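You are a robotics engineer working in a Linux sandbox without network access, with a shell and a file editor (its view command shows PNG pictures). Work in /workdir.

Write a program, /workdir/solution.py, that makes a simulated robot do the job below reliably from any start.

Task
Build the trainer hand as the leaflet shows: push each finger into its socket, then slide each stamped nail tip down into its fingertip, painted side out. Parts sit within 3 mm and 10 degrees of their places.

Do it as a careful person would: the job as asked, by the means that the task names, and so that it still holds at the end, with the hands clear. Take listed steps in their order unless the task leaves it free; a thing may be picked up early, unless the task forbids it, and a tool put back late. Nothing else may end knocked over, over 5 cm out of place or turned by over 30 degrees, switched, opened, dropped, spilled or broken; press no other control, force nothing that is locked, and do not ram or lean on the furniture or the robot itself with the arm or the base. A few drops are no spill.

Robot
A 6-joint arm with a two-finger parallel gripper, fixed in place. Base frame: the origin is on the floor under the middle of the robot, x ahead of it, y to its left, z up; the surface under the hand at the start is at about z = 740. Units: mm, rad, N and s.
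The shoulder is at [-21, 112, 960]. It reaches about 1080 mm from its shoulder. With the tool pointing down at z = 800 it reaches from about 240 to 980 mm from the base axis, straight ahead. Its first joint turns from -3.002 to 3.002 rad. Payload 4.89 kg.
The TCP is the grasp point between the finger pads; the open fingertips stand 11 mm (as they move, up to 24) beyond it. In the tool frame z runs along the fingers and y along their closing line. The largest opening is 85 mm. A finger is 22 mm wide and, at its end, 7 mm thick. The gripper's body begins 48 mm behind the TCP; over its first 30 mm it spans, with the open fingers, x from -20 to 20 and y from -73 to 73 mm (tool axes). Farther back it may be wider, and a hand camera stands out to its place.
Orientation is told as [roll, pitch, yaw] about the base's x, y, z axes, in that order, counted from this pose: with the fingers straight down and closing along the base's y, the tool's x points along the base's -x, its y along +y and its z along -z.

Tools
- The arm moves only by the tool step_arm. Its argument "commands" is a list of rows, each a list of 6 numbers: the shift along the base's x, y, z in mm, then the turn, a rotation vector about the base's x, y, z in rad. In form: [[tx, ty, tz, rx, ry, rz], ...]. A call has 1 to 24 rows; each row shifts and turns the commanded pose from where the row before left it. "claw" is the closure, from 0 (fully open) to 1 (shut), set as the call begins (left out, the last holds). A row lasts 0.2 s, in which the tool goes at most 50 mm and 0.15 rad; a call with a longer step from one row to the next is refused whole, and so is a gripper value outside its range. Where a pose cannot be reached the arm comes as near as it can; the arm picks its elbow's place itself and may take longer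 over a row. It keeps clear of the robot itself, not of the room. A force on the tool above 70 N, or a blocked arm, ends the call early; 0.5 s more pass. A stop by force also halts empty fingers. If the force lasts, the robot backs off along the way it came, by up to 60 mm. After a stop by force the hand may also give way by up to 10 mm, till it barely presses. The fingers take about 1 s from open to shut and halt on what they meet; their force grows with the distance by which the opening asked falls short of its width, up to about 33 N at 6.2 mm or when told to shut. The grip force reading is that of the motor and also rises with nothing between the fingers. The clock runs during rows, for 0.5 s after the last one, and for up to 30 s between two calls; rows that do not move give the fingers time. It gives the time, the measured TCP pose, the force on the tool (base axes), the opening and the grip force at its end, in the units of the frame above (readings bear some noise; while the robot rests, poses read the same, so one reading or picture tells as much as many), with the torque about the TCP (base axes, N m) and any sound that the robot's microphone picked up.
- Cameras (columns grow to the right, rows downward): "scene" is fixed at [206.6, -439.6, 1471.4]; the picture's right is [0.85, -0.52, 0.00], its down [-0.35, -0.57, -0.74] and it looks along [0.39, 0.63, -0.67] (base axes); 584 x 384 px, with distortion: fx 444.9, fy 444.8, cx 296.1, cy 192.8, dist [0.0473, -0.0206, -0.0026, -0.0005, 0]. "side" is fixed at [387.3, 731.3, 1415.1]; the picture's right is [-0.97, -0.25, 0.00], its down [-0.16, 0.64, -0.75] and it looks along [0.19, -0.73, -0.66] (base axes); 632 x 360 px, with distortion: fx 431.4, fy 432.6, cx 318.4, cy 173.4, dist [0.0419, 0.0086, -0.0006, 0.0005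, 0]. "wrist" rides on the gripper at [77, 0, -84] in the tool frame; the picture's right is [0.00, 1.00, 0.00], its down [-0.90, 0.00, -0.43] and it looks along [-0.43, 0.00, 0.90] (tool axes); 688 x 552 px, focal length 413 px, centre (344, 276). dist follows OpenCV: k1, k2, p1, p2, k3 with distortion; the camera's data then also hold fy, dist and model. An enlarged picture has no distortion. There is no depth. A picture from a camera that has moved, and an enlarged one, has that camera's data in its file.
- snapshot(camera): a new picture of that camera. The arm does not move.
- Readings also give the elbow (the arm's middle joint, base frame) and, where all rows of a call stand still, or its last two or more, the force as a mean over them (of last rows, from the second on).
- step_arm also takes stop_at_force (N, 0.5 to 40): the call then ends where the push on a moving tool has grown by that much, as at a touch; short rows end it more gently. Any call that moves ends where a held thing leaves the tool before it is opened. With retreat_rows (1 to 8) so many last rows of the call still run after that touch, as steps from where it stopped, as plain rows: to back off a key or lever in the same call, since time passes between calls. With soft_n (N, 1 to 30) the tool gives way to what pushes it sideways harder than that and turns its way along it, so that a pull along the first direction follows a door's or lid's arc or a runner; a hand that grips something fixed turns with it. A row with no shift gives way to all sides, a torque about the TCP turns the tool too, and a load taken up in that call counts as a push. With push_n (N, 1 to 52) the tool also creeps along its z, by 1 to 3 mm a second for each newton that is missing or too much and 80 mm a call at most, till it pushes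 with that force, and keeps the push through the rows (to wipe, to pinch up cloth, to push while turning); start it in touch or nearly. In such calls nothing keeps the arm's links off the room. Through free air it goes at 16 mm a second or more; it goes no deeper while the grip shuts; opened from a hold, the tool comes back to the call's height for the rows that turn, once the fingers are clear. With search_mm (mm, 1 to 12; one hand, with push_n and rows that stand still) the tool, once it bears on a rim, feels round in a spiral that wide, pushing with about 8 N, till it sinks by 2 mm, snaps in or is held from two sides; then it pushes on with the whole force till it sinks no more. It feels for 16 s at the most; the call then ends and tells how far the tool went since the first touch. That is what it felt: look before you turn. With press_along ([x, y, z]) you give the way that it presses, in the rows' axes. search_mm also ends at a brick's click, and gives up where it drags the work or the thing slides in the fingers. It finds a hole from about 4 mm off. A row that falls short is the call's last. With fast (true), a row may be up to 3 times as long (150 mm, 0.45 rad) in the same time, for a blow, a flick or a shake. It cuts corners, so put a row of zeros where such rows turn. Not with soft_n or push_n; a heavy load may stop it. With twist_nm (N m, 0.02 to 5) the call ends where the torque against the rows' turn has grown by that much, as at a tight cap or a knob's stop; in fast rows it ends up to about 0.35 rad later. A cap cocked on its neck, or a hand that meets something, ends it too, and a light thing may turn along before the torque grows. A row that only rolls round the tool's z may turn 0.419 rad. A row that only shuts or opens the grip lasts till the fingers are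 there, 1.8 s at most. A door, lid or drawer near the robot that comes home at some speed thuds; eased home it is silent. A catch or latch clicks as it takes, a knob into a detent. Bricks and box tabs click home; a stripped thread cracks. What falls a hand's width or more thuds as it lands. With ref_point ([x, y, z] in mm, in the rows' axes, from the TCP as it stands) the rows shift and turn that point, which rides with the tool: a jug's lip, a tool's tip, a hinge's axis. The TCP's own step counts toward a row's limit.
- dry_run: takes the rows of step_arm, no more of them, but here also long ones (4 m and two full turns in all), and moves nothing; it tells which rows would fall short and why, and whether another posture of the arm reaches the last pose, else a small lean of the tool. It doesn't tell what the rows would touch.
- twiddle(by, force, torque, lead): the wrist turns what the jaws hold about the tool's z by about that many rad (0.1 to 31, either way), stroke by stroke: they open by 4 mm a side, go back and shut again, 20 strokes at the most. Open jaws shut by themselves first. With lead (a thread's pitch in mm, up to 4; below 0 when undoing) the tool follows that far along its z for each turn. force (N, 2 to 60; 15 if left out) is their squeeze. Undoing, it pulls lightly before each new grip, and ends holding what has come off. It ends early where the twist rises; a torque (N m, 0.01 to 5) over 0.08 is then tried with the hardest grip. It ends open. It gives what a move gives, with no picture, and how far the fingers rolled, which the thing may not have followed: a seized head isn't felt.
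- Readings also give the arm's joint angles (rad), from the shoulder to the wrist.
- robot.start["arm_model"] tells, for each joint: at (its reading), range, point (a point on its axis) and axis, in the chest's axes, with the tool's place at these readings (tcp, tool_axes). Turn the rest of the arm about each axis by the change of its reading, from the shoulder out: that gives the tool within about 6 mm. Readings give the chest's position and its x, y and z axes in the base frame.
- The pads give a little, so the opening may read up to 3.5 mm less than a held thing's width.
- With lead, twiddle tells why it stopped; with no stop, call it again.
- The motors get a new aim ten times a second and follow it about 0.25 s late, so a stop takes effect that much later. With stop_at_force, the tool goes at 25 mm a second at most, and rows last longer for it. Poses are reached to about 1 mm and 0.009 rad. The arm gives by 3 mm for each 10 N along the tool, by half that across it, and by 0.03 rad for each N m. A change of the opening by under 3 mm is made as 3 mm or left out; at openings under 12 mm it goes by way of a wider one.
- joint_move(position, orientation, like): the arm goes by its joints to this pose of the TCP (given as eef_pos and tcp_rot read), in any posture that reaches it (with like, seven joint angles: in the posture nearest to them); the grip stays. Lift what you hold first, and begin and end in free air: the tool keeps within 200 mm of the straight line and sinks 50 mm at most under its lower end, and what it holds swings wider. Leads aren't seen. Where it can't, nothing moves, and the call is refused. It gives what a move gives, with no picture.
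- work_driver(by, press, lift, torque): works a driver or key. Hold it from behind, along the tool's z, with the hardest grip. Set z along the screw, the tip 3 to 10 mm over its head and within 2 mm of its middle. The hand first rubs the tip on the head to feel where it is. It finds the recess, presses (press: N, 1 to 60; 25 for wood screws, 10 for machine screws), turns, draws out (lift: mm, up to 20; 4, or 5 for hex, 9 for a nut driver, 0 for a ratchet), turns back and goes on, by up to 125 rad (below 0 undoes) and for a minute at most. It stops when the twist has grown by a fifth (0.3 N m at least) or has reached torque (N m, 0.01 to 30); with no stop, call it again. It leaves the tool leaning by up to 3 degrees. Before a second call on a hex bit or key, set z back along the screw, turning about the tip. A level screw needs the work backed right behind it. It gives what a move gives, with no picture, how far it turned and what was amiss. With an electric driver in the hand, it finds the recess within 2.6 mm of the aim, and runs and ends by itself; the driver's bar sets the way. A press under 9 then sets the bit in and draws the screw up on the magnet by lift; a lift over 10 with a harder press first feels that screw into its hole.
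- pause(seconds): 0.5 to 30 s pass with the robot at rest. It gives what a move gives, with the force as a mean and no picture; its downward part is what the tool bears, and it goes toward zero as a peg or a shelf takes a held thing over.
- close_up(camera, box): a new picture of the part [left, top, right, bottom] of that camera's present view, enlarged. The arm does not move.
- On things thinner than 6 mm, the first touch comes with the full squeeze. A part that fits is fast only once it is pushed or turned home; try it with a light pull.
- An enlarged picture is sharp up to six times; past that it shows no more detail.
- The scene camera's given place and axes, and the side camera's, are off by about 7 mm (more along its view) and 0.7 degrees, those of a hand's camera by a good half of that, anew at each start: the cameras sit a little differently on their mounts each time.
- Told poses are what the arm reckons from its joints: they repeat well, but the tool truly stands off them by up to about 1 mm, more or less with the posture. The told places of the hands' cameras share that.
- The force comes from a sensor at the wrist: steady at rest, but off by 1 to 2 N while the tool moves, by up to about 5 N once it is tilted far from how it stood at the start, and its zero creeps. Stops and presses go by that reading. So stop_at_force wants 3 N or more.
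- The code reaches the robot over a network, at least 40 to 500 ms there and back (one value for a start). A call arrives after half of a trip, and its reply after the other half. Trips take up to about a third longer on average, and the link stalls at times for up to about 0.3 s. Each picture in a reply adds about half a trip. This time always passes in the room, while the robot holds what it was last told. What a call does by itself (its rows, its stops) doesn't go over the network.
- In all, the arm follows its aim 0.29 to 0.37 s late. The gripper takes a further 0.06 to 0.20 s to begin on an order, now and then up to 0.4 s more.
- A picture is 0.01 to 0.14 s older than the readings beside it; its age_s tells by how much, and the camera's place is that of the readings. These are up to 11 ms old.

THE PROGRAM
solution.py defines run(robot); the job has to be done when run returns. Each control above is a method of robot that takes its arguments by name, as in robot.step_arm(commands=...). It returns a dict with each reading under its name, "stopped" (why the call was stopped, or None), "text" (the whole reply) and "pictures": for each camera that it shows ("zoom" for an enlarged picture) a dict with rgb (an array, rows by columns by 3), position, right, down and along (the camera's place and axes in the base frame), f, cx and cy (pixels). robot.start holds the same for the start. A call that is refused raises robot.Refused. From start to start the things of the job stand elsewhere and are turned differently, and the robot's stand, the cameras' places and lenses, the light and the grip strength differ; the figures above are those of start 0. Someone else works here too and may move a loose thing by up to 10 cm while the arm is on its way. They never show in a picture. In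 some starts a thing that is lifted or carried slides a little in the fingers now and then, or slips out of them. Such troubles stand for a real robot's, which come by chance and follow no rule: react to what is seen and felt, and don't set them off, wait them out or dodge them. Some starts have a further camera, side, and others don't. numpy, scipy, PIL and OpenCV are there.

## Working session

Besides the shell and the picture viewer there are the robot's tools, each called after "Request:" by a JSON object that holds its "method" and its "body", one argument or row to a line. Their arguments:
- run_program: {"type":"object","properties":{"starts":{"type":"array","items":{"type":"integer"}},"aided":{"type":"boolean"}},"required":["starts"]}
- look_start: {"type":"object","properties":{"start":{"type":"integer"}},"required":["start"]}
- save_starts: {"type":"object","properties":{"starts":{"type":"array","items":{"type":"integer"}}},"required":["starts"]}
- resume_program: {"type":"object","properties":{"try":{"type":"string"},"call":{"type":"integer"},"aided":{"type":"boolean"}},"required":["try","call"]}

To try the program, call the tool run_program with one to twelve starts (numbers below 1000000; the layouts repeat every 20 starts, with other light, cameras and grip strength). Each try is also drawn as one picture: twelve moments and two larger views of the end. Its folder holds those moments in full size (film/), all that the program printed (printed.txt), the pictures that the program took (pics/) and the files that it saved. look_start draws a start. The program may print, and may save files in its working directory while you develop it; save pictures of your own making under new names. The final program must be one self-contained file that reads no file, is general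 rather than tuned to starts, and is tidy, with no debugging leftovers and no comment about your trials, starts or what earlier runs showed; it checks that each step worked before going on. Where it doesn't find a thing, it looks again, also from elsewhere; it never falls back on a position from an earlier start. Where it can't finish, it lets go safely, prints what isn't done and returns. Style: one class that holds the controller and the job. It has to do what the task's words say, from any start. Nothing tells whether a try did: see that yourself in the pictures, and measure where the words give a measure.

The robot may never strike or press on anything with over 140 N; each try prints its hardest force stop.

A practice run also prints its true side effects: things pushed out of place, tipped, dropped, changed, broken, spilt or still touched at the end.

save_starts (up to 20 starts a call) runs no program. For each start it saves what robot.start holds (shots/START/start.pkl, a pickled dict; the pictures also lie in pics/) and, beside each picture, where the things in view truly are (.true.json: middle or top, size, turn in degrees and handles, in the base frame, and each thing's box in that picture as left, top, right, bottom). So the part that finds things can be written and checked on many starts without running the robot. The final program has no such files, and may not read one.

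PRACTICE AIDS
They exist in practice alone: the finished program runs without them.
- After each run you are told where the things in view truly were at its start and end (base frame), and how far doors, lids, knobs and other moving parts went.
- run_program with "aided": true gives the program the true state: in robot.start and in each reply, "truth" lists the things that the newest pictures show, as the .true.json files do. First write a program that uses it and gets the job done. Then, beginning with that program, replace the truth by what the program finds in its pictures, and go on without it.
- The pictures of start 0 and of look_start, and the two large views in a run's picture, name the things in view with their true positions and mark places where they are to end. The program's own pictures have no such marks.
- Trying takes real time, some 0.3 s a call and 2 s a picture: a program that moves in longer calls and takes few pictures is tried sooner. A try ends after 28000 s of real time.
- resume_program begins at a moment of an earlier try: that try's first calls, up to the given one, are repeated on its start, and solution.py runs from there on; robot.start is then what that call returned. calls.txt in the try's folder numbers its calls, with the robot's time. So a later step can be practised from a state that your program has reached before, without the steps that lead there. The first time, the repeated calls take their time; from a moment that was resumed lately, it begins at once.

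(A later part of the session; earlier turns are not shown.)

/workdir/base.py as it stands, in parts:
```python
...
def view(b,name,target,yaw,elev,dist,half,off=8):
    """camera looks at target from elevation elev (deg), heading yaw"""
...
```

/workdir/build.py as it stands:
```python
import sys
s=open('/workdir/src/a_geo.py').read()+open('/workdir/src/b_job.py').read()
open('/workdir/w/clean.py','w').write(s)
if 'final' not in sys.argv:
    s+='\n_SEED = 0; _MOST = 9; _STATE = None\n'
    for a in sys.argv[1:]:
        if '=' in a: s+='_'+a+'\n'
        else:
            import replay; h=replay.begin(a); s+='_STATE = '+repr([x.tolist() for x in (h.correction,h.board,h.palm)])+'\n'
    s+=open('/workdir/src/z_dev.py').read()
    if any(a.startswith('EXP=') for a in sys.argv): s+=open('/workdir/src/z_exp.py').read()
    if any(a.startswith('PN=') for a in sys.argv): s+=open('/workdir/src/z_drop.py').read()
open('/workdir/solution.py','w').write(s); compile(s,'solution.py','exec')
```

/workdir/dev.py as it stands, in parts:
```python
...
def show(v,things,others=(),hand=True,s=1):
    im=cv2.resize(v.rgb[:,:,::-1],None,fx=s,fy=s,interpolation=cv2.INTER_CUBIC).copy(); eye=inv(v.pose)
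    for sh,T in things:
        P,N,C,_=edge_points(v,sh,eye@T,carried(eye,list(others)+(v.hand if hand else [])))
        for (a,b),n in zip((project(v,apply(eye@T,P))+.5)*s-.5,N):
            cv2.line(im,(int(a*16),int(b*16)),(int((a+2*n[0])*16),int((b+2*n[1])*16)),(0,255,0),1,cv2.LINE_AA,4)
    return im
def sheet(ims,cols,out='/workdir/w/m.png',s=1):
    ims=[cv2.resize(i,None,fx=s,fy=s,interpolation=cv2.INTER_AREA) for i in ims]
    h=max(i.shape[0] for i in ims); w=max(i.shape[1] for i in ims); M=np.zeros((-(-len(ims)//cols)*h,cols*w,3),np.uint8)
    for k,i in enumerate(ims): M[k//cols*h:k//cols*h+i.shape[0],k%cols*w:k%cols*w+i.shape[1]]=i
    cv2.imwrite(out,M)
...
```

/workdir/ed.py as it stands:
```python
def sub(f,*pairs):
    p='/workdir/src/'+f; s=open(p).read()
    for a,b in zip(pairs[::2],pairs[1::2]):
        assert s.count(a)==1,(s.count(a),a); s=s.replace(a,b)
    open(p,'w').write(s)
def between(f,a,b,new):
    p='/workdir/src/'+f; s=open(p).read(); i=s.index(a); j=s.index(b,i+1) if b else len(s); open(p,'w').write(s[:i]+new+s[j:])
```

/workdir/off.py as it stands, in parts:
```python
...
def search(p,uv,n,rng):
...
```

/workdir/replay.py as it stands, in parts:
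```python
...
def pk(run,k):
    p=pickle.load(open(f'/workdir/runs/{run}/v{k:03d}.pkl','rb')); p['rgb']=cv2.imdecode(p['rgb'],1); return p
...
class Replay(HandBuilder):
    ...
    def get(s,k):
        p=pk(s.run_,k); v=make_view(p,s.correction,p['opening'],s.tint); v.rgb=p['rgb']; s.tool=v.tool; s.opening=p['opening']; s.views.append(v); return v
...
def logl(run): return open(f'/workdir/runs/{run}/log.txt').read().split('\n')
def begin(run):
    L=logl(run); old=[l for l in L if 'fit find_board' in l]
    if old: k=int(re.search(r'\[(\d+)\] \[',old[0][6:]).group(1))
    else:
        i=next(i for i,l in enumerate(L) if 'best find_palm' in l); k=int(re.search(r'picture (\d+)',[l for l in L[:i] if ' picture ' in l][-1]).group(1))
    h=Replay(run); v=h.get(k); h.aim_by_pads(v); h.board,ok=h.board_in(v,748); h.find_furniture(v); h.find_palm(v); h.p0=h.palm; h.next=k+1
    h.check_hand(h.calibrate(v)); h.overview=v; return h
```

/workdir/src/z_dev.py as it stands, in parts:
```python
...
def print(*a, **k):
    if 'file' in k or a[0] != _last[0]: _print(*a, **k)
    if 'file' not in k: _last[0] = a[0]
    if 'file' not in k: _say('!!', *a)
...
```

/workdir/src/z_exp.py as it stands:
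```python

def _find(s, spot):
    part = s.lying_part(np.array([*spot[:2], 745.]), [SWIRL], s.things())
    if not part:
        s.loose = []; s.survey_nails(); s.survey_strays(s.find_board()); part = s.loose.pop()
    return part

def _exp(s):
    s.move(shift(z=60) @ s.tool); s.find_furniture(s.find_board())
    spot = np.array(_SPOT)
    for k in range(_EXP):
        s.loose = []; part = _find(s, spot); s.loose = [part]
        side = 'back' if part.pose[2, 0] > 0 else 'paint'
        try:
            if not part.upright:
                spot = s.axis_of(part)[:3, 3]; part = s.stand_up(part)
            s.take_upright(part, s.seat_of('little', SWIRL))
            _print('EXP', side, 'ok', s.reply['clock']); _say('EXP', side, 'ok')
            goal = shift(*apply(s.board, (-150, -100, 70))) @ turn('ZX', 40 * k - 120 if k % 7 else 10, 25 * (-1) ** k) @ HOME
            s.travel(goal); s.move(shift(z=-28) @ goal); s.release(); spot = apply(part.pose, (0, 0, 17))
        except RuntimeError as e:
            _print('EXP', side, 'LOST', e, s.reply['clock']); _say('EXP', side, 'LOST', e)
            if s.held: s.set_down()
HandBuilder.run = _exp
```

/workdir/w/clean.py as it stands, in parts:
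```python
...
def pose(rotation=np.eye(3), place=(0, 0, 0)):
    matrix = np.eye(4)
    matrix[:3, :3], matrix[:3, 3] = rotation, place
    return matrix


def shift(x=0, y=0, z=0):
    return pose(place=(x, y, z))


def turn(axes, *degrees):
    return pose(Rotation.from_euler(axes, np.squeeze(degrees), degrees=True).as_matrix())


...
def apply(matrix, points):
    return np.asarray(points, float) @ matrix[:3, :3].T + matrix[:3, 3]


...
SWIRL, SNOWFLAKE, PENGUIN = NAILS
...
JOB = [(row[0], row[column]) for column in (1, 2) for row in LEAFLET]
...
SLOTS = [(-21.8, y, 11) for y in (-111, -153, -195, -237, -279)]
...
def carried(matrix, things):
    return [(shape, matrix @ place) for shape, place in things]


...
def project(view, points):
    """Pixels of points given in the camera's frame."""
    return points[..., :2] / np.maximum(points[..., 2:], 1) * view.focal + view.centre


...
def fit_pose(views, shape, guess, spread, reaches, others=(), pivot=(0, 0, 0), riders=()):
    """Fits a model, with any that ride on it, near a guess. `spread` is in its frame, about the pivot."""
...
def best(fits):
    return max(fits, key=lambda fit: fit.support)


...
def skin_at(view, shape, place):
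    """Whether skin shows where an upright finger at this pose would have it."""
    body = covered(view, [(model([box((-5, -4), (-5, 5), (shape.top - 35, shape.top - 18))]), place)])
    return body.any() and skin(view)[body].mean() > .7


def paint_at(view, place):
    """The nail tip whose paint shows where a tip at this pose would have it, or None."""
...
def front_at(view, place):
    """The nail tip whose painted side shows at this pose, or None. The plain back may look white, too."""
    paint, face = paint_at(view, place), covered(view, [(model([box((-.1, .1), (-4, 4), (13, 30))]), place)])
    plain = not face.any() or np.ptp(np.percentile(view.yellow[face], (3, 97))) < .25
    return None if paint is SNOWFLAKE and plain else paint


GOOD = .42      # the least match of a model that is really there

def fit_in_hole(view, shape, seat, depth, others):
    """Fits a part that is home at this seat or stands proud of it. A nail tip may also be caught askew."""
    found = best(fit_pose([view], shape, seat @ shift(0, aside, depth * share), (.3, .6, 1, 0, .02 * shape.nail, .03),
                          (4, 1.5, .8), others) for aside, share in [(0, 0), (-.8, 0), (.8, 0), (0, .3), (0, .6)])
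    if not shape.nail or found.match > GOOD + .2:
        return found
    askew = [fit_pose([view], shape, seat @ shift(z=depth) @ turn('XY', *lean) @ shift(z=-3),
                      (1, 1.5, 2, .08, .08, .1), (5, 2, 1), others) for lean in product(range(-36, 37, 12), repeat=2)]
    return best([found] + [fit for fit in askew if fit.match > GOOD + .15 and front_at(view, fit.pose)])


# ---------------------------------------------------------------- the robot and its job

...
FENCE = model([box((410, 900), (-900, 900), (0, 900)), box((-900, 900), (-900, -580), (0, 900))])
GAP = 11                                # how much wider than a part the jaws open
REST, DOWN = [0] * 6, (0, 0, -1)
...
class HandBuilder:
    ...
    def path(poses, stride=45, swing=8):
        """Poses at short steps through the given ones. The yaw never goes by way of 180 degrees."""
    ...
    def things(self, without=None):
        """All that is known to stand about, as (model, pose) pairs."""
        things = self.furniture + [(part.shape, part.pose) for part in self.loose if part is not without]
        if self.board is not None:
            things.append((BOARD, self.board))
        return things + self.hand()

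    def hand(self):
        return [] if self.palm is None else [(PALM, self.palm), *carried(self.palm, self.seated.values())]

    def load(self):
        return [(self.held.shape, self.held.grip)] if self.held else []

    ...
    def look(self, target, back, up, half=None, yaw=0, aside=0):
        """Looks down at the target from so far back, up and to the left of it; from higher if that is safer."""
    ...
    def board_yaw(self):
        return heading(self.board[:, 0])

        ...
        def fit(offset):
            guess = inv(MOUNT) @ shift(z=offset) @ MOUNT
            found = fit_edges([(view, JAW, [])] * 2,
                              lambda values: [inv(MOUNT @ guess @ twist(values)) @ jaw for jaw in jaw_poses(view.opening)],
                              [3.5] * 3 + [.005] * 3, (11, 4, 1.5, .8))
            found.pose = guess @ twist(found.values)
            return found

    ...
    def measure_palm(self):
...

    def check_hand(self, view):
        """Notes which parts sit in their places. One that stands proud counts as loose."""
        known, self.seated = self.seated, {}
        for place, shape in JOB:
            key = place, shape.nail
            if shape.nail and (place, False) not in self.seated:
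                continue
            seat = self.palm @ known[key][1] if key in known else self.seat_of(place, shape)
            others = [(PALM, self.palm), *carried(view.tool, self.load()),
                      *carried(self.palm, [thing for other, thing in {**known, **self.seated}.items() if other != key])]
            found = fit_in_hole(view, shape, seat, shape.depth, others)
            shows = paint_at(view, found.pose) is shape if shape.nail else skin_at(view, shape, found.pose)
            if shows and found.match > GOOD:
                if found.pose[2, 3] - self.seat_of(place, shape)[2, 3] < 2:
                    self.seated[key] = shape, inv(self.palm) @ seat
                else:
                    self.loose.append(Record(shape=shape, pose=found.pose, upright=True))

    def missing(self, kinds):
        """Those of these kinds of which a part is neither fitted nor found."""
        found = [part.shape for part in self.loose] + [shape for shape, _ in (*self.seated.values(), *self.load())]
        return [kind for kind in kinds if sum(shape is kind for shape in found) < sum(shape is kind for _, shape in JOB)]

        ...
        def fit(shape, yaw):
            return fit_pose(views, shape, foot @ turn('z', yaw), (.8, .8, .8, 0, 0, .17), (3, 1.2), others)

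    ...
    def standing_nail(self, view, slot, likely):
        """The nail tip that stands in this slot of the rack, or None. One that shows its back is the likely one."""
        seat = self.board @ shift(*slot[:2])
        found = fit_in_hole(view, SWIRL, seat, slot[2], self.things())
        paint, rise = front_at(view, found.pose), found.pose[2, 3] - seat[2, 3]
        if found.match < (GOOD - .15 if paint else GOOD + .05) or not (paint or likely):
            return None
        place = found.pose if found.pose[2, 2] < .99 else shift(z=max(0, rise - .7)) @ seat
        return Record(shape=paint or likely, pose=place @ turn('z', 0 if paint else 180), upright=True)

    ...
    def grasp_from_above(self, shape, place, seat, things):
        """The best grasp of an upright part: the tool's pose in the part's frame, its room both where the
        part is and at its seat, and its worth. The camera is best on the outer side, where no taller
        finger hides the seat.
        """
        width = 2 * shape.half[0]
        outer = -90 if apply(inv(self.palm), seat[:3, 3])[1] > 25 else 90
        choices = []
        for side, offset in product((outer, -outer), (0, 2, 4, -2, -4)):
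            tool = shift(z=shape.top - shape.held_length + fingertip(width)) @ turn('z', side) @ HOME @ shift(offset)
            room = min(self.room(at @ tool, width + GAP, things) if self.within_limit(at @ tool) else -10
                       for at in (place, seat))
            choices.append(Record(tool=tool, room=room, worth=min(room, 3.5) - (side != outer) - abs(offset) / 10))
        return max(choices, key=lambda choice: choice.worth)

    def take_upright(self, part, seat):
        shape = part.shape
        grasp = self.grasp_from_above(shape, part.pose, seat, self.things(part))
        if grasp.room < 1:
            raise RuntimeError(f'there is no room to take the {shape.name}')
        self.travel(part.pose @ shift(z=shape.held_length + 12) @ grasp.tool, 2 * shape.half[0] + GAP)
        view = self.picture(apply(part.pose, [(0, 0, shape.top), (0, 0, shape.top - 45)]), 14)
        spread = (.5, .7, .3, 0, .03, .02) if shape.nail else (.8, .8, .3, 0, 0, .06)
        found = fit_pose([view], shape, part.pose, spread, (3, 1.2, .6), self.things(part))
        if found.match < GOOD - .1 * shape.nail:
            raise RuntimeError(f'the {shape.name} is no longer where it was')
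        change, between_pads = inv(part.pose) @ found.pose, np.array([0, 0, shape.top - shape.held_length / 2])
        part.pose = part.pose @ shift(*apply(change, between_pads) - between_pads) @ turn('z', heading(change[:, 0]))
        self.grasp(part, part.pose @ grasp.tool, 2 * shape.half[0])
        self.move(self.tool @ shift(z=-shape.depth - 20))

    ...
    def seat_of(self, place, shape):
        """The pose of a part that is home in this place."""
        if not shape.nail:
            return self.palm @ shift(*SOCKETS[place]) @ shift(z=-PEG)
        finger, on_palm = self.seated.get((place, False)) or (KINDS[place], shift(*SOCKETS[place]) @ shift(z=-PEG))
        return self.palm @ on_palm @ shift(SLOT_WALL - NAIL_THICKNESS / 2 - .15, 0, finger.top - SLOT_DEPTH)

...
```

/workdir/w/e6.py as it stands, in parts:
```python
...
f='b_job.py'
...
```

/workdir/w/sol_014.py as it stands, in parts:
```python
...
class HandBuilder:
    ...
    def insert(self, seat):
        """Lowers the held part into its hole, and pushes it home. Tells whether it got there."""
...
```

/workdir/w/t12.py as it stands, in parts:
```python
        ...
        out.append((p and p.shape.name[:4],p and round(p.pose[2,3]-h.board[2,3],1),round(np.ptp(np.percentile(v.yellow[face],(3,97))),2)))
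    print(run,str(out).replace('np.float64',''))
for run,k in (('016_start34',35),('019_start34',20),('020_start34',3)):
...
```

View /workdir/w/m.png

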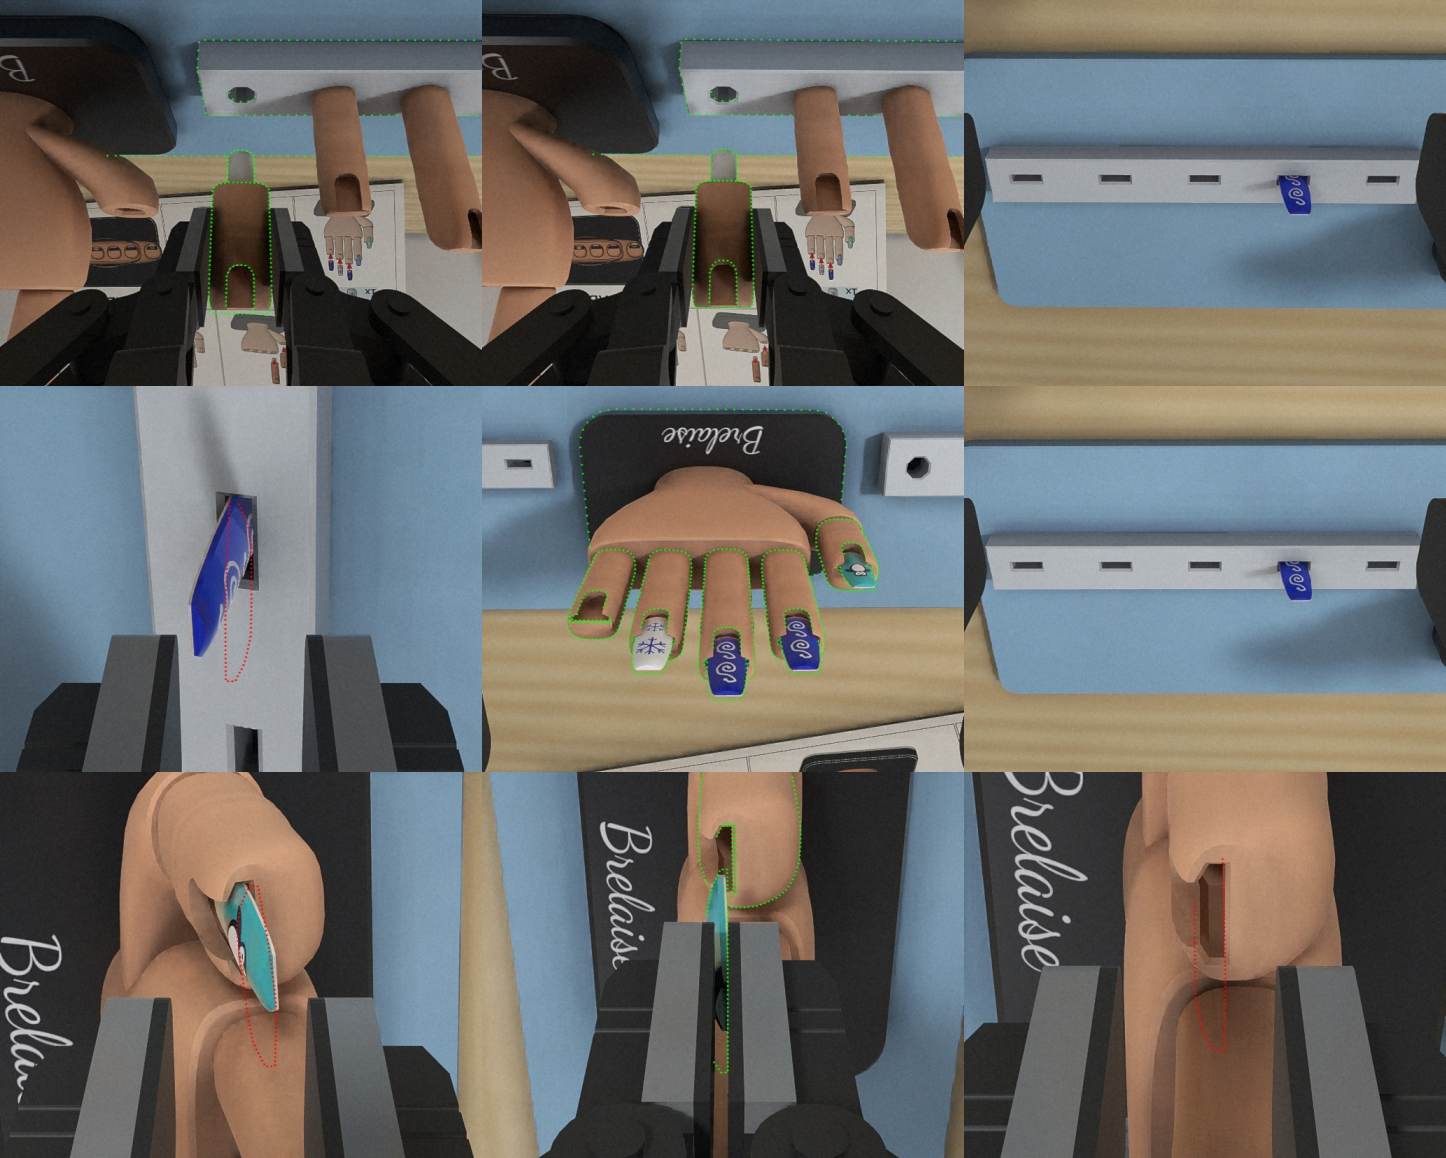

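```bash
cd /workdir && cat > w/t22.py <<'E'
from t14 import *
from dev import show, sheet
h=begin('025_start45'); h.run_='032_start45'; ims=[]
for place,shape in JOB[:5]: h.seated[place,shape.nail]=shape,inv(h.palm)@h.seat_of(place,shape)
for k,seat,depth in ((61,shift(622.84,-74.19,748.46),11),(65,shift(622.4,-74.1,748.63),11),(64,shift(640.0,143.1,846.0),15)):
    p=pk('032_start45',k); h.tint=np.array(p['tint']); v=h.get(k)
    fs=[fit_pose([v], SWIRL, seat@shift(0,a,depth*s), (.3, .6, 1, 0, .02 , .03), (4, 1.5, .8), h.things()) for a,s in [(0, 0), (-.8, 0), (.8, 0), (0, .3), (0, .6)]]
    print(k,[(f.values,round(f.match,2),round(f.support,1)) for f in fs])
    gs=[fit_pose([v], SWIRL, seat@shift(0,0,z), (.5, .8, 1.5, .03, .03 , .05), r, h.things()) for z in (0,-1.5) for r in [(4, 1.5, .8),(2.5,1,.6)]]
    print('   ',[(f.values,round(f.match,2),round(f.support,1)) for f in gs])
    c=project(v,apply(inv(v.pose),seat[:3,3]+(0,0,22))).astype(int)
    for im in (show(v,[(SWIRL,seat)],h.things(),s=6),show(v,[(SWIRL,best(fs).pose)],h.things(),s=6),show(v,[(SWIRL,best(gs).pose)],h.things(),s=6)): ims.append(im[(c[1]-40)*6:(c[1]+40)*6,(c[0]-40)*6:(c[0]+40)*6])
sheet(ims,3,s=.9)
E
cd w && python t22.py | sed 's/np.float64//g; s/array//g'
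```

```text
61 [(([-0.02,  0.23, -0.25, -0.  , -0.  ]), (0.48), (1.5)), (([-0.06,  0.95, -0.15, -0.  ,  0.  ]), (0.47), (1.0)), (([ 0.02, -0.5 , -0.31,  0.  , -0.  ]), (0.48), (1.6)), (([ 0.  ,  0.25, -0.01,  0.  , -0.  ]), (0.33), (-5.5)), (([-0.01,  0.27, -0.1 ,  0.  , -0.  ]), (0.29), (-8.5))]
    [(([-0.18,  0.06, -2.04, -0.01, -0.02, -0.01]), (0.89), (17.8)), (([-0.18,  0.06, -2.04, -0.01, -0.02, -0.01]), (0.89), (17.7)), (([-0.08,  0.07, -1.  , -0.01, -0.01, -0.01]), (0.89), (17.9)), (([-0.08,  0.07, -1.  , -0.01, -0.01, -0.01]), (0.89), (17.9))]
65 [(([-0.14,  0.13, -1.53, -0.02, -0.  ]), (0.86), (16.8)), (([-0.16,  0.88, -1.41, -0.03, -0.  ]), (0.87), (17.0)), (([-0.11, -0.63, -1.65, -0.02, -0.  ]), (0.86), (16.7)), (([ 0.01,  0.04, -0.03,  0.  , -0.  ]), (0.35), (-4.6)), (([ 0.  ,  0.06, -0.14,  0.  , -0.  ]), (0.3), (-8.0))]
    [(([-0.13, -0.08, -1.72, -0.01, -0.02, -0.01]), (0.88), (17.6)), (([-0.13, -0.1 , -1.71, -0.01, -0.02, -0.01]), (0.88), (17.6)), (([-0.02, -0.09, -0.68, -0.01, -0.01, -0.01]), (0.89), (17.9)), (([-0.02, -0.09, -0.68, -0.01, -0.01, -0.01]), (0.89), (17.9))]
64 [(([-0.07,  0.2 , -0.3 , -0.01,  0.  ]), (0.5), (1.5)), (([-0.08,  0.69,  0.04, -0.01,  0.  ]), (0.41), (-1.1)), (([-0.03, -0.17, -0.29, -0.01, -0.  ]), (0.47), (0.7)), (([-0.03,  0.31,  0.03, -0.  ,  0.  ]), (0.21), (-8.0)), (([-0.04,  0.26, -0.04, -0.  , -0.  ]), (0.21), (-9.6))]
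    [(([-0.21,  0.16, -0.96, -0.  , -0.02, -0.02]), (0.74), (8.2)), (([-0.27,  0.1 , -1.22,  0.  , -0.03,  0.01]), (0.8), (9.9)), (([-0.16,  0.15, -0.62, -0.  , -0.02,  0.02]), (0.8), (10.1)), (([-0.17,  0.15, -0.63, -0.  , -0.02,  0.02]), (0.81), (10.1))]
```

View /workdir/w/m.png

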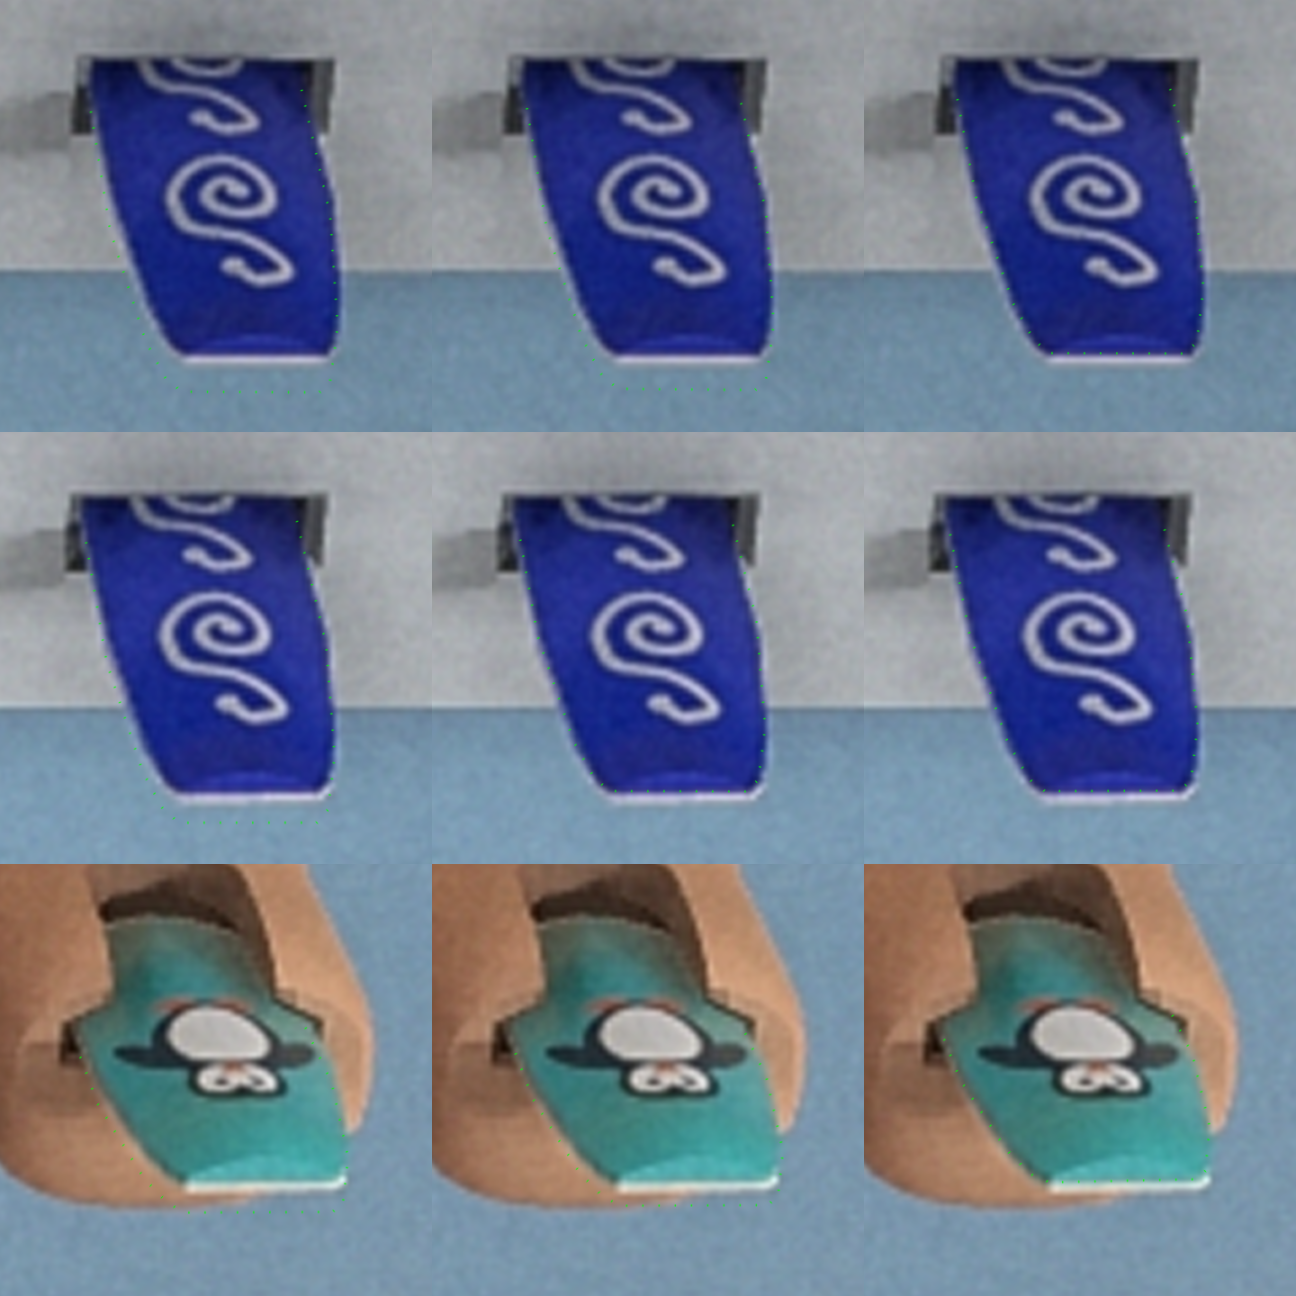

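```bash
cd /workdir && cat > w/e7.py <<'E'
import sys; sys.path.insert(0,'/workdir')
from ed import *
f='b_job.py'
between(f,'def fit_in_hole(view, shape, seat, depth, others):','# ---------------------------------------------------------------- the robot and its job','''def fit_in_hole(views, shape, seat, depth, others):
    """Fits a part that is home at this seat or stands proud of it. A nail tip may also be caught askew."""
    play = (.5, .8, 1.5, .03, .03, .05) if shape.nail else (.4, .6, 1, 0, 0, .03)
    found = best(fit_pose(views, shape, shift(z=depth * share) @ seat, play, (4, 1.5, .8), others)
                 for share in (0, -.12, .3, .6))
    if not shape.nail or found.match > GOOD + .2:
        return found
    askew = [fit_pose(views, shape, seat @ shift(z=depth) @ turn('XY', *lean) @ shift(z=-3),
                      (1, 1.5, 2, .08, .08, .1), (5, 2, 1), others) for lean in product(range(-36, 37, 12), repeat=2)]
    return best([found] + [fit for fit in askew if fit.match > GOOD + .1 and front_at(views[0], fit.pose)])


''')
between(f,'    def check_hand(self, view):','    def missing(self, kinds):','''    def outer_side(self, place):
        """The sense in which to turn the tool so that its camera is on the side away from the taller fingers."""
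        return -1 if apply(inv(self.palm), place[:3, 3])[1] > 25 else 1

    def part_in_hole(self, view, shape, seat, depth, others):
        """Fits a part in its hole. A nail tip that does not seem to be home is looked at from the side as well."""
        found = fit_in_hole([view], shape, seat, depth, others)
        if shape.nail and found.match > GOOD and found.pose[2, 3] > seat[2, 3] + PROUD:
            side = self.look(apply(seat, (0, 0, depth + 10)), 130, 190, 35, self.board_yaw() + 60 * self.outer_side(seat))
            found = fit_in_hole([view, side], shape, seat, depth, others)
        return found

    def check_hand(self, view):
        """Notes which parts sit in their places. One that stands proud counts as loose."""
        for place, shape in JOB:
            known = self.seated.pop((place, shape.nail), None)
            if shape.nail and (place, False) not in self.seated:
                continue
            seat = self.palm @ known[1] if known else self.seat_of(place, shape)
            found = self.part_in_hole(view, shape, seat, shape.depth, self.hand() + carried(view.tool, self.load()))
            shows = paint_at(view, found.pose) is shape if shape.nail else skin_at(view, shape, found.pose)
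            if shows and found.match > GOOD:
                if found.pose[2, 3] < self.seat_of(place, shape)[2, 3] + PROUD:
                    self.seated[place, shape.nail] = shape, inv(self.palm) @ seat
                else:
                    self.loose.append(Record(shape=shape, pose=found.pose, upright=True))

''')
sub(f,"found = fit_in_hole(view, SWIRL, seat, slot[2], self.things())","found = self.part_in_hole(view, SWIRL, seat, slot[2], self.things())",
"        place = found.pose if found.pose[2, 2] < .99 else shift(z=max(0, rise - .7)) @ seat\n","        place = found.pose if rise > PROUD else seat\n",
"GAP = 11 ","PROUD = 2                               # how far a part may seem to stand above its seat\nGAP = 11 ",
"        outer = -90 if apply(inv(self.palm), seat[:3, 3])[1] > 25 else 90\n","        outer = 90 * self.outer_side(seat)\n",
"found.match < GOOD - .1 * shape.nail:","found.match < GOOD - .05 * shape.nail:")
E
python w/e7.py && python build.py final && cat > w/t23.py <<'E'
from t14 import *
import clean
# all slot checks over all runs: rack and hand; single view only, report doubts
for run in sorted(os.listdir('/workdir/runs')):
  if not (sys.argv[1]<=run<sys.argv[2]): continue
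  base={'026':'025_start49','027':'025_start49','029':'025_start49','028':'025_start42','030':'025_start42','031':'025_start45','032':'025_start45'}.get(run[:3],run)
  if run[:3] in ('017','018','019','020','021','022','023','031'): continue
  h=begin(base); h.run_=run; L=logl(run); seen=set(); ms=[]
  def pih(view,shape,seat,depth,others):
      f=fit_in_hole([view],shape,seat,depth,others)
      if shape.nail and f.match>.3: ms.append((round(float(f.match),2),round(float(f.pose[2,3]-seat[2,3]),1)))
      return f
  h.part_in_hole=pih
  for i,l in enumerate(L):
    d=re.search(r'DONE (\w+) (.*)',l)
    if d:
        place,shape=next(j for j in JOB if j[0]==d.group(1) and j[1].name==d.group(2)); h.seated[place,shape.nail]=shape,inv(h.palm)@h.seat_of(place,shape)
    m=re.match(r'\[(\d+)\] picture (\d+) look',l)
    if not m: continue
    k=int(m.group(2))
    if 'best standing_nail' in L[i+1] or ('best fit_in_hole blue' in L[i+1] and 'fit_in_hole medium' not in L[i+1]):
        v=h.get(k); h.loose=[]; ps=[h.standing_nail(v,s,None) or h.standing_nail(v,s,Record(name='BACK')) for s in SLOTS]
        out=' '.join('-' if not p else p.shape.name[0]+(f'(askew {p.pose[:3,2]})' if p.pose[2,2]<.99 else f'+{p.pose[2,3]-h.board[2,3]:.1f}' if p.pose[2,3]-h.board[2,3]>.5 else '') for p in ps)
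    elif 'fit measure_palm' in L[i+1] or 'best check_hand' in L[i+1] or 'best fit_in_hole medium' in L[i+1]:
        h.loose=[]
        if 'measure_palm' in L[i+1]: h.next=k; v=h.measure_palm()
        else: v=h.get(k)
        h.check_hand(v)
        out=' '.join((p[0].upper() if not n else p[0]) for p,n in h.seated)+''.join(f' LOOSE {p.shape.name} {p.pose[:3,3]} {p.pose[:3,2]}' for p in h.loose)
    else: continue
    if out not in seen and ('(' in out or '+' in out or 'B' in out or 'LOOSE' in out): print(run,m.group(1),k,out,flush=True)
    seen.add(out)
  print(run,'|'.join(sorted(s[:20] for s in seen))[:150],'low',sorted(ms)[:3],'high',max(z for _,z in ms) if ms else 0,flush=True)
E
cd w; (timeout 570 python t23.py 015 025 > p1.txt 2>&1 & timeout 570 python t23.py 025 099 > p2.txt 2>&1; wait); cut -c1-230 p1.txt p2.txt
```

```text
015_start20 |I low [] high 0
015_start21 |I T low [] high 0
015_start22  low [] high 0
015_start24  low [] high 0
015_start25 |I low [] high 0
015_start27 |I low [] high 0
015_start28  low [] high 0
015_start29 |I T M R L i t m r low [(0.74, -0.6), (0.75, -0.6), (0.76, -0.7)] high -0.6
015_start30  low [] high 0
015_start31  low [] high 0
016_start32 I|I T M R L|I T M R L i t m r l low [(0.77, -0.9), (0.77, -0.2), (0.88, -2.5)] high -0.2
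016_start33 I|I T M R|I T M R L|I T M R L i t m r l low [(0.77, -0.4), (0.79, -2.2), (0.86, -1.8)] high -0.4
016_start34 I T M R L low [(0.31, 0.1)] high 0.1
016_start35 I|I T|I T M R L i t m r l low [(0.8, -0.4), (0.81, -1.9), (0.89, -2.4)] high -0.4
024_start36 I|I T|I T M R L|I T M R L i t m r l|b w b t b low [(0.6, -0.9), (0.75, -2.0), (0.78, -1.3)] high -0.6
024_start37 I|I M R L i m r l|b w b t b low [(0.59, -1.1), (0.61, -1.1), (0.61, -0.9)] high -0.3
024_start38 I|I T M R L|I T M R L i t m r l|b w b t b low [(0.58, -0.8), (0.73, -1.6), (0.78, 0.2)] high 0.2
024_start39 I|I T M R L i t m r l|b w b t b low [(0.6, -1.6), (0.6, -1.6), (0.74, -2.1)] high 0.0
024_start40 I|I T M R L i t m r l|b w b t b low [(0.61, -0.8), (0.75, -1.9), (0.8, -0.4)] high -0.4
024_start41 464 43 - w b t(askew [-0.43 -0.36  0.83]) b
024_start41 506 54 - w b t(askew [-0.43 -0.35  0.83]) b
024_start41 - w b t(askew [-0.43|- w b t(askew [-0.43|I|I T M R L|I T M R L i|I T M R L i m r l|b w b t b low [(0.62, -0.9), (0.63, -0.7), (0.63, -0.7)] high 8.2
024_start42 I|I M R L|I M R L i m r l|b w b t b low [(0.54, -0.8), (0.56, -1.0), (0.56, -1.0)] high -0.3
024_start43 I|I T M R L i t m r l|b w b t b low [(0.61, -0.8), (0.74, -1.6), (0.79, -0.9)] high -0.6
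025_start37 - - - - b|- w b - b|I|I T M R L|I T M R L i t|I T M R L i t m r|I T M R L i t m r l|b w b t b low [(0.6, -1.0), (0.61, -0.9), (0.61, -0.8)] high -0.4
025_start42 850 88 I T M R L i m LOOSE white snowflake nail tip [589.15 111.02 904.02] [-0.03  0.01  1.  ]
025_start42 880 93 I T M R L i m LOOSE white snowflake nail tip [589.11 111.25 904.14] [-0.03  0.01  1.  ]
025_start42 910 98 I T M R L i m LOOSE white snowflake nail tip [589.16 111.11 904.03] [-0.03  0.01  1.  ]
025_start42 940 103 I T M R L i m LOOSE white snowflake nail tip [589.29 110.91 904.18] [-0.04  0.01  1.  ]
025_start42 970 108 I T M R L i m LOOSE white snowflake nail tip [589.2  111.14 903.98] [-0.04  0.01  1.  ]
025_start42 1000 113 I T M R L i m LOOSE white snowflake nail tip [589.23 111.1  904.07] [-0.03  0.01  1.  ]
025_start42 1013 116 I T M R L i m LOOSE white snowflake nail tip [589.23 111.11 904.17] [-0.03  0.01  1.  ]
025_start42 - - - - -|- w b - b|I|I T|I T M R L i|I T M R L i m LOOSE |I T M R L i m LOOSE |I T M R L i m LOOSE |I T M R L i m LOOSE |I T M R L i m LOOSE |I T M R low [(0.55, -0.7), (0.56, -1.0), (0.57, -1.2)] high 2.3
025_start44 566 59 I T M R L i LOOSE teal penguin nail tip [589.74  94.42 856.51] [ 0.04 -0.08  1.  ]
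025_start44 595 64 I T M R L i LOOSE teal penguin nail tip [589.98  94.45 857.09] [ 0.01 -0.09  1.  ]
025_start44 624 69 I T M R L i LOOSE teal penguin nail tip [589.72  94.2  856.93] [ 0.03 -0.08  1.  ]
025_start44 654 74 I T M R L i LOOSE teal penguin nail tip [589.56  94.45 856.82] [ 0.03 -0.09  1.  ]
025_start44 683 79 I T M R L i LOOSE teal penguin nail tip [589.77  94.54 856.96] [ 0.02 -0.09  1.  ]
025_start44 794 89 - w - B b
025_start44 - - - - -|- w - - b|- w - B b|- w b t b|I|I T M|I T M R L|I T M R L i LOOSE te|I T M R L i LOOSE te|I T M R L i LOOSE te|I T M R L i LOOSE te|I T M R  low [(0.63, -0.8), (0.63, -0.8), (0.63, -0.7)] high 11.6
025_start45 - w b t b|I|I M R L i|I M R L i m r l|b w b t b low [(0.58, -1.1), (0.59, -1.6), (0.59, -1.0)] high -0.2
025_start46 |I|I T|I T M|I T M R L i t m r l|b w b t b low [(0.31, 0.8), (0.33, 3.0), (0.59, -0.8)] high 3.0
025_start47 |- w - - b|- w b t b|I|I T M R L i|I T M R L i t m|I T M R L i t m r l|b w b t b low [(0.58, -1.3), (0.6, -0.8), (0.6, -0.6)] high -0.6
025_start48 927 147 - b+6.9 - - -
025_start48 - - - - -|- b - - -|- b+6.9 - - -|- w - - b|- w b t b|I|I T M R L i|I T M R L i t|I T M R L i t m|b w b t b low [(0.6, -1.0), (0.6, -0.7), (0.61, -1.1)] high -0.7
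025_start49 - - - - -|- w b t b|I|I T|I T M R L|I T M R L i|I T M R L i t m r|b w b t b low [(0.64, -1.4), (0.65, -1.6), (0.65, -1.4)] high -0.3
Traceback (most recent call last):
  File "/workdir/w/t23.py", line 26, in <module>
    if 'measure_palm' in L[i+1]: h.next=k; v=h.measure_palm()
                                             ~~~~~~~~~~~~~~^^
  File "/workdir/w/clean.py", line 907, in measure_palm
    raise RuntimeError('the palm does not look as it should')
RuntimeError: the palm does not look as it should
```

```bash
cd /workdir && python - <<'E'
from ed import *
sub('b_job.py',"PROUD = 2  ","PROUD = 2.8")
E
grep -n "PROUD =" src/b_job.py; grep -n "STOP\|DONE" runs/024_start41/log.txt | head -8 | cut -c1-140; sed -n 219,223p runs/024_start41/calls.txt; python build.py 024_start41 SEED=6
```

```text
74:PROUD = 2.8                             # how far a part may seem to stand above its seat
64:[86] == DONE index medium finger
105:[231] == DONE thumb thumb
120:[276] == DONE middle long finger
135:[318] == DONE ring medium finger
150:[361] == DONE little little finger
155:[378] STOP stopped in row 3: the held thing left the tool; the commanded pose is now the measured one [623.48 -80.62 825.94] 0.0 [-0.1, 
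193:[429] == DONE index blue swirl nail tip
198:[451] STOP stopped in row 3: the held thing left the tool; the commanded pose is now the measured one [ 623.2  -201.21  824.76] 0.0 [-0.
219 448.6 s step_arm
220 449.6 s step_arm
221 450.9 s step_arm
222 453.5 s step_arm
223 457.3 s step_arm
```

Request:
{"method": "resume_program", "body": {
  "try": "024_start41",
  "call": 221
}}

```text
start 41: the program ran to its end; ended at 641 s after 96 calls; force stops 0; side effects: none; picture: runs/033_start41/film.png
truly, at the start (base frame, mm): trainer long finger middle [625.0, 314.0, 798.0], turned -76.0 degrees; trainer thumb middle [705.0, 307.0, 758.0], turned -74.0 degrees; trainer medium finger middle [625.0, 230.0, 791.0], turned -112.0 degrees; trainer little finger middle [625.0, 188.0, 784.0], turned -82.0 degrees; trainer medium finger middle [625.0, 146.0, 791.0], turned -65.0 degrees; blue swirl nail tip middle [623.0, -81.0, 765.0], turned -90.0 degrees; white snowflake nail tip middle [623.0, -123.0, 765.0], turned -90.0 degrees; blue swirl nail tip middle [623.0, -165.0, 765.0], turned -90.0 degrees; teal penguin nail tip middle [623.0, -207.0, 765.0], turned -90.0 degrees; blue swirl nail tip middle [623.0, -249.0, 765.0], turned -90.0 degrees; trainer palm middle [645.0, 31.0, 798.0], turned -90.0 degrees; blue parts board middle [645.0, 30.0, 752.0], turned -90.0 degrees; trainer hand leaflet middle [934.0, -48.0, 873.0], turned -87.0 degrees
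truly, at the end (base frame, mm): trainer long finger middle [645.0, 38.0, 882.0], turned -90.0 degrees; trainer thumb middle [646.0, 94.0, 829.0], turned -90.0 degrees; trainer medium finger middle [646.0, 13.0, 875.0], turned -90.0 degrees; trainer little finger middle [645.0, -13.0, 868.0], turned -90.0 degrees; trainer medium finger middle [645.0, 64.0, 875.0], turned -90.0 degrees; blue swirl nail tip middle [640.0, 64.0, 920.0], turned -90.0 degrees; white snowflake nail tip middle [640.0, 12.0, 920.0], turned -90.0 degrees; blue swirl nail tip middle [640.0, 38.0, 934.0], turned -91.0 degrees; teal penguin nail tip middle [640.0, 95.0, 862.0], turned -90.0 degrees; blue swirl nail tip middle [640.0, -13.0, 906.0], turned -90.0 degrees; trainer palm middle [645.0, 31.0, 798.0], turned -90.0 degrees; blue parts board middle [645.0, 30.0, 752.0], turned -90.0 degrees
clock 641.0 real 839 cpu 10 pictures 17
```

```bash
cd /workdir; ls; wc -l src/*.py; cat build.py; cat lg.sh
```

```text
at.sh
base.py
build.py
dev.py
ed.py
lay.py
lg.sh
mont.py
off.py
pics
replay.py
runs
shots
solution.py
src
start0
w
  536 src/a_geo.py
 1026 src/b_job.py
   85 src/z_dev.py
   24 src/z_drop.py
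   24 src/z_exp.py
 1695 total
import sys
s=open('/workdir/src/a_geo.py').read()+open('/workdir/src/b_job.py').read()
open('/workdir/w/clean.py','w').write(s)
if 'final' not in sys.argv:
    s+='\n_SEED = 0; _MOST = 9; _STATE = None\n'
    for a in sys.argv[1:]:
        if '=' in a: s+='_'+a+'\n'
        else:
            import replay; h=replay.begin(a); s+='_STATE = '+repr([x.tolist() for x in (h.correction,h.board,h.palm)])+'\n'
    s+=open('/workdir/src/z_dev.py').read()
    if any(a.startswith('EXP=') for a in sys.argv): s+=open('/workdir/src/z_exp.py').read()
    if any(a.startswith('PN=') for a in sys.argv): s+=open('/workdir/src/z_drop.py').read()
open('/workdir/solution.py','w').write(s); compile(s,'solution.py','exec')
#!/bin/bash
# lg.sh run_start from_time to_time width lines
awk -v a=${2:-0} -v b=${3:-99999} '{t=substr($1,2)+0; if(t>=a&&t<=b)print}' runs/$1/log.txt | grep -v "survey_nails\|measure_palm\|standing_finger\|fit_in_hole\|board_in\|find_palm\|check_hand\|standing_nail\|picture.*look\|fit check_grip" | sed 's/the force on the tool changed by as much as was asked; the commanded pose now lies on the row.s line, as far along as the tool got/F/' | cut -c1-${4:-200} | head -${5:-40}
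```

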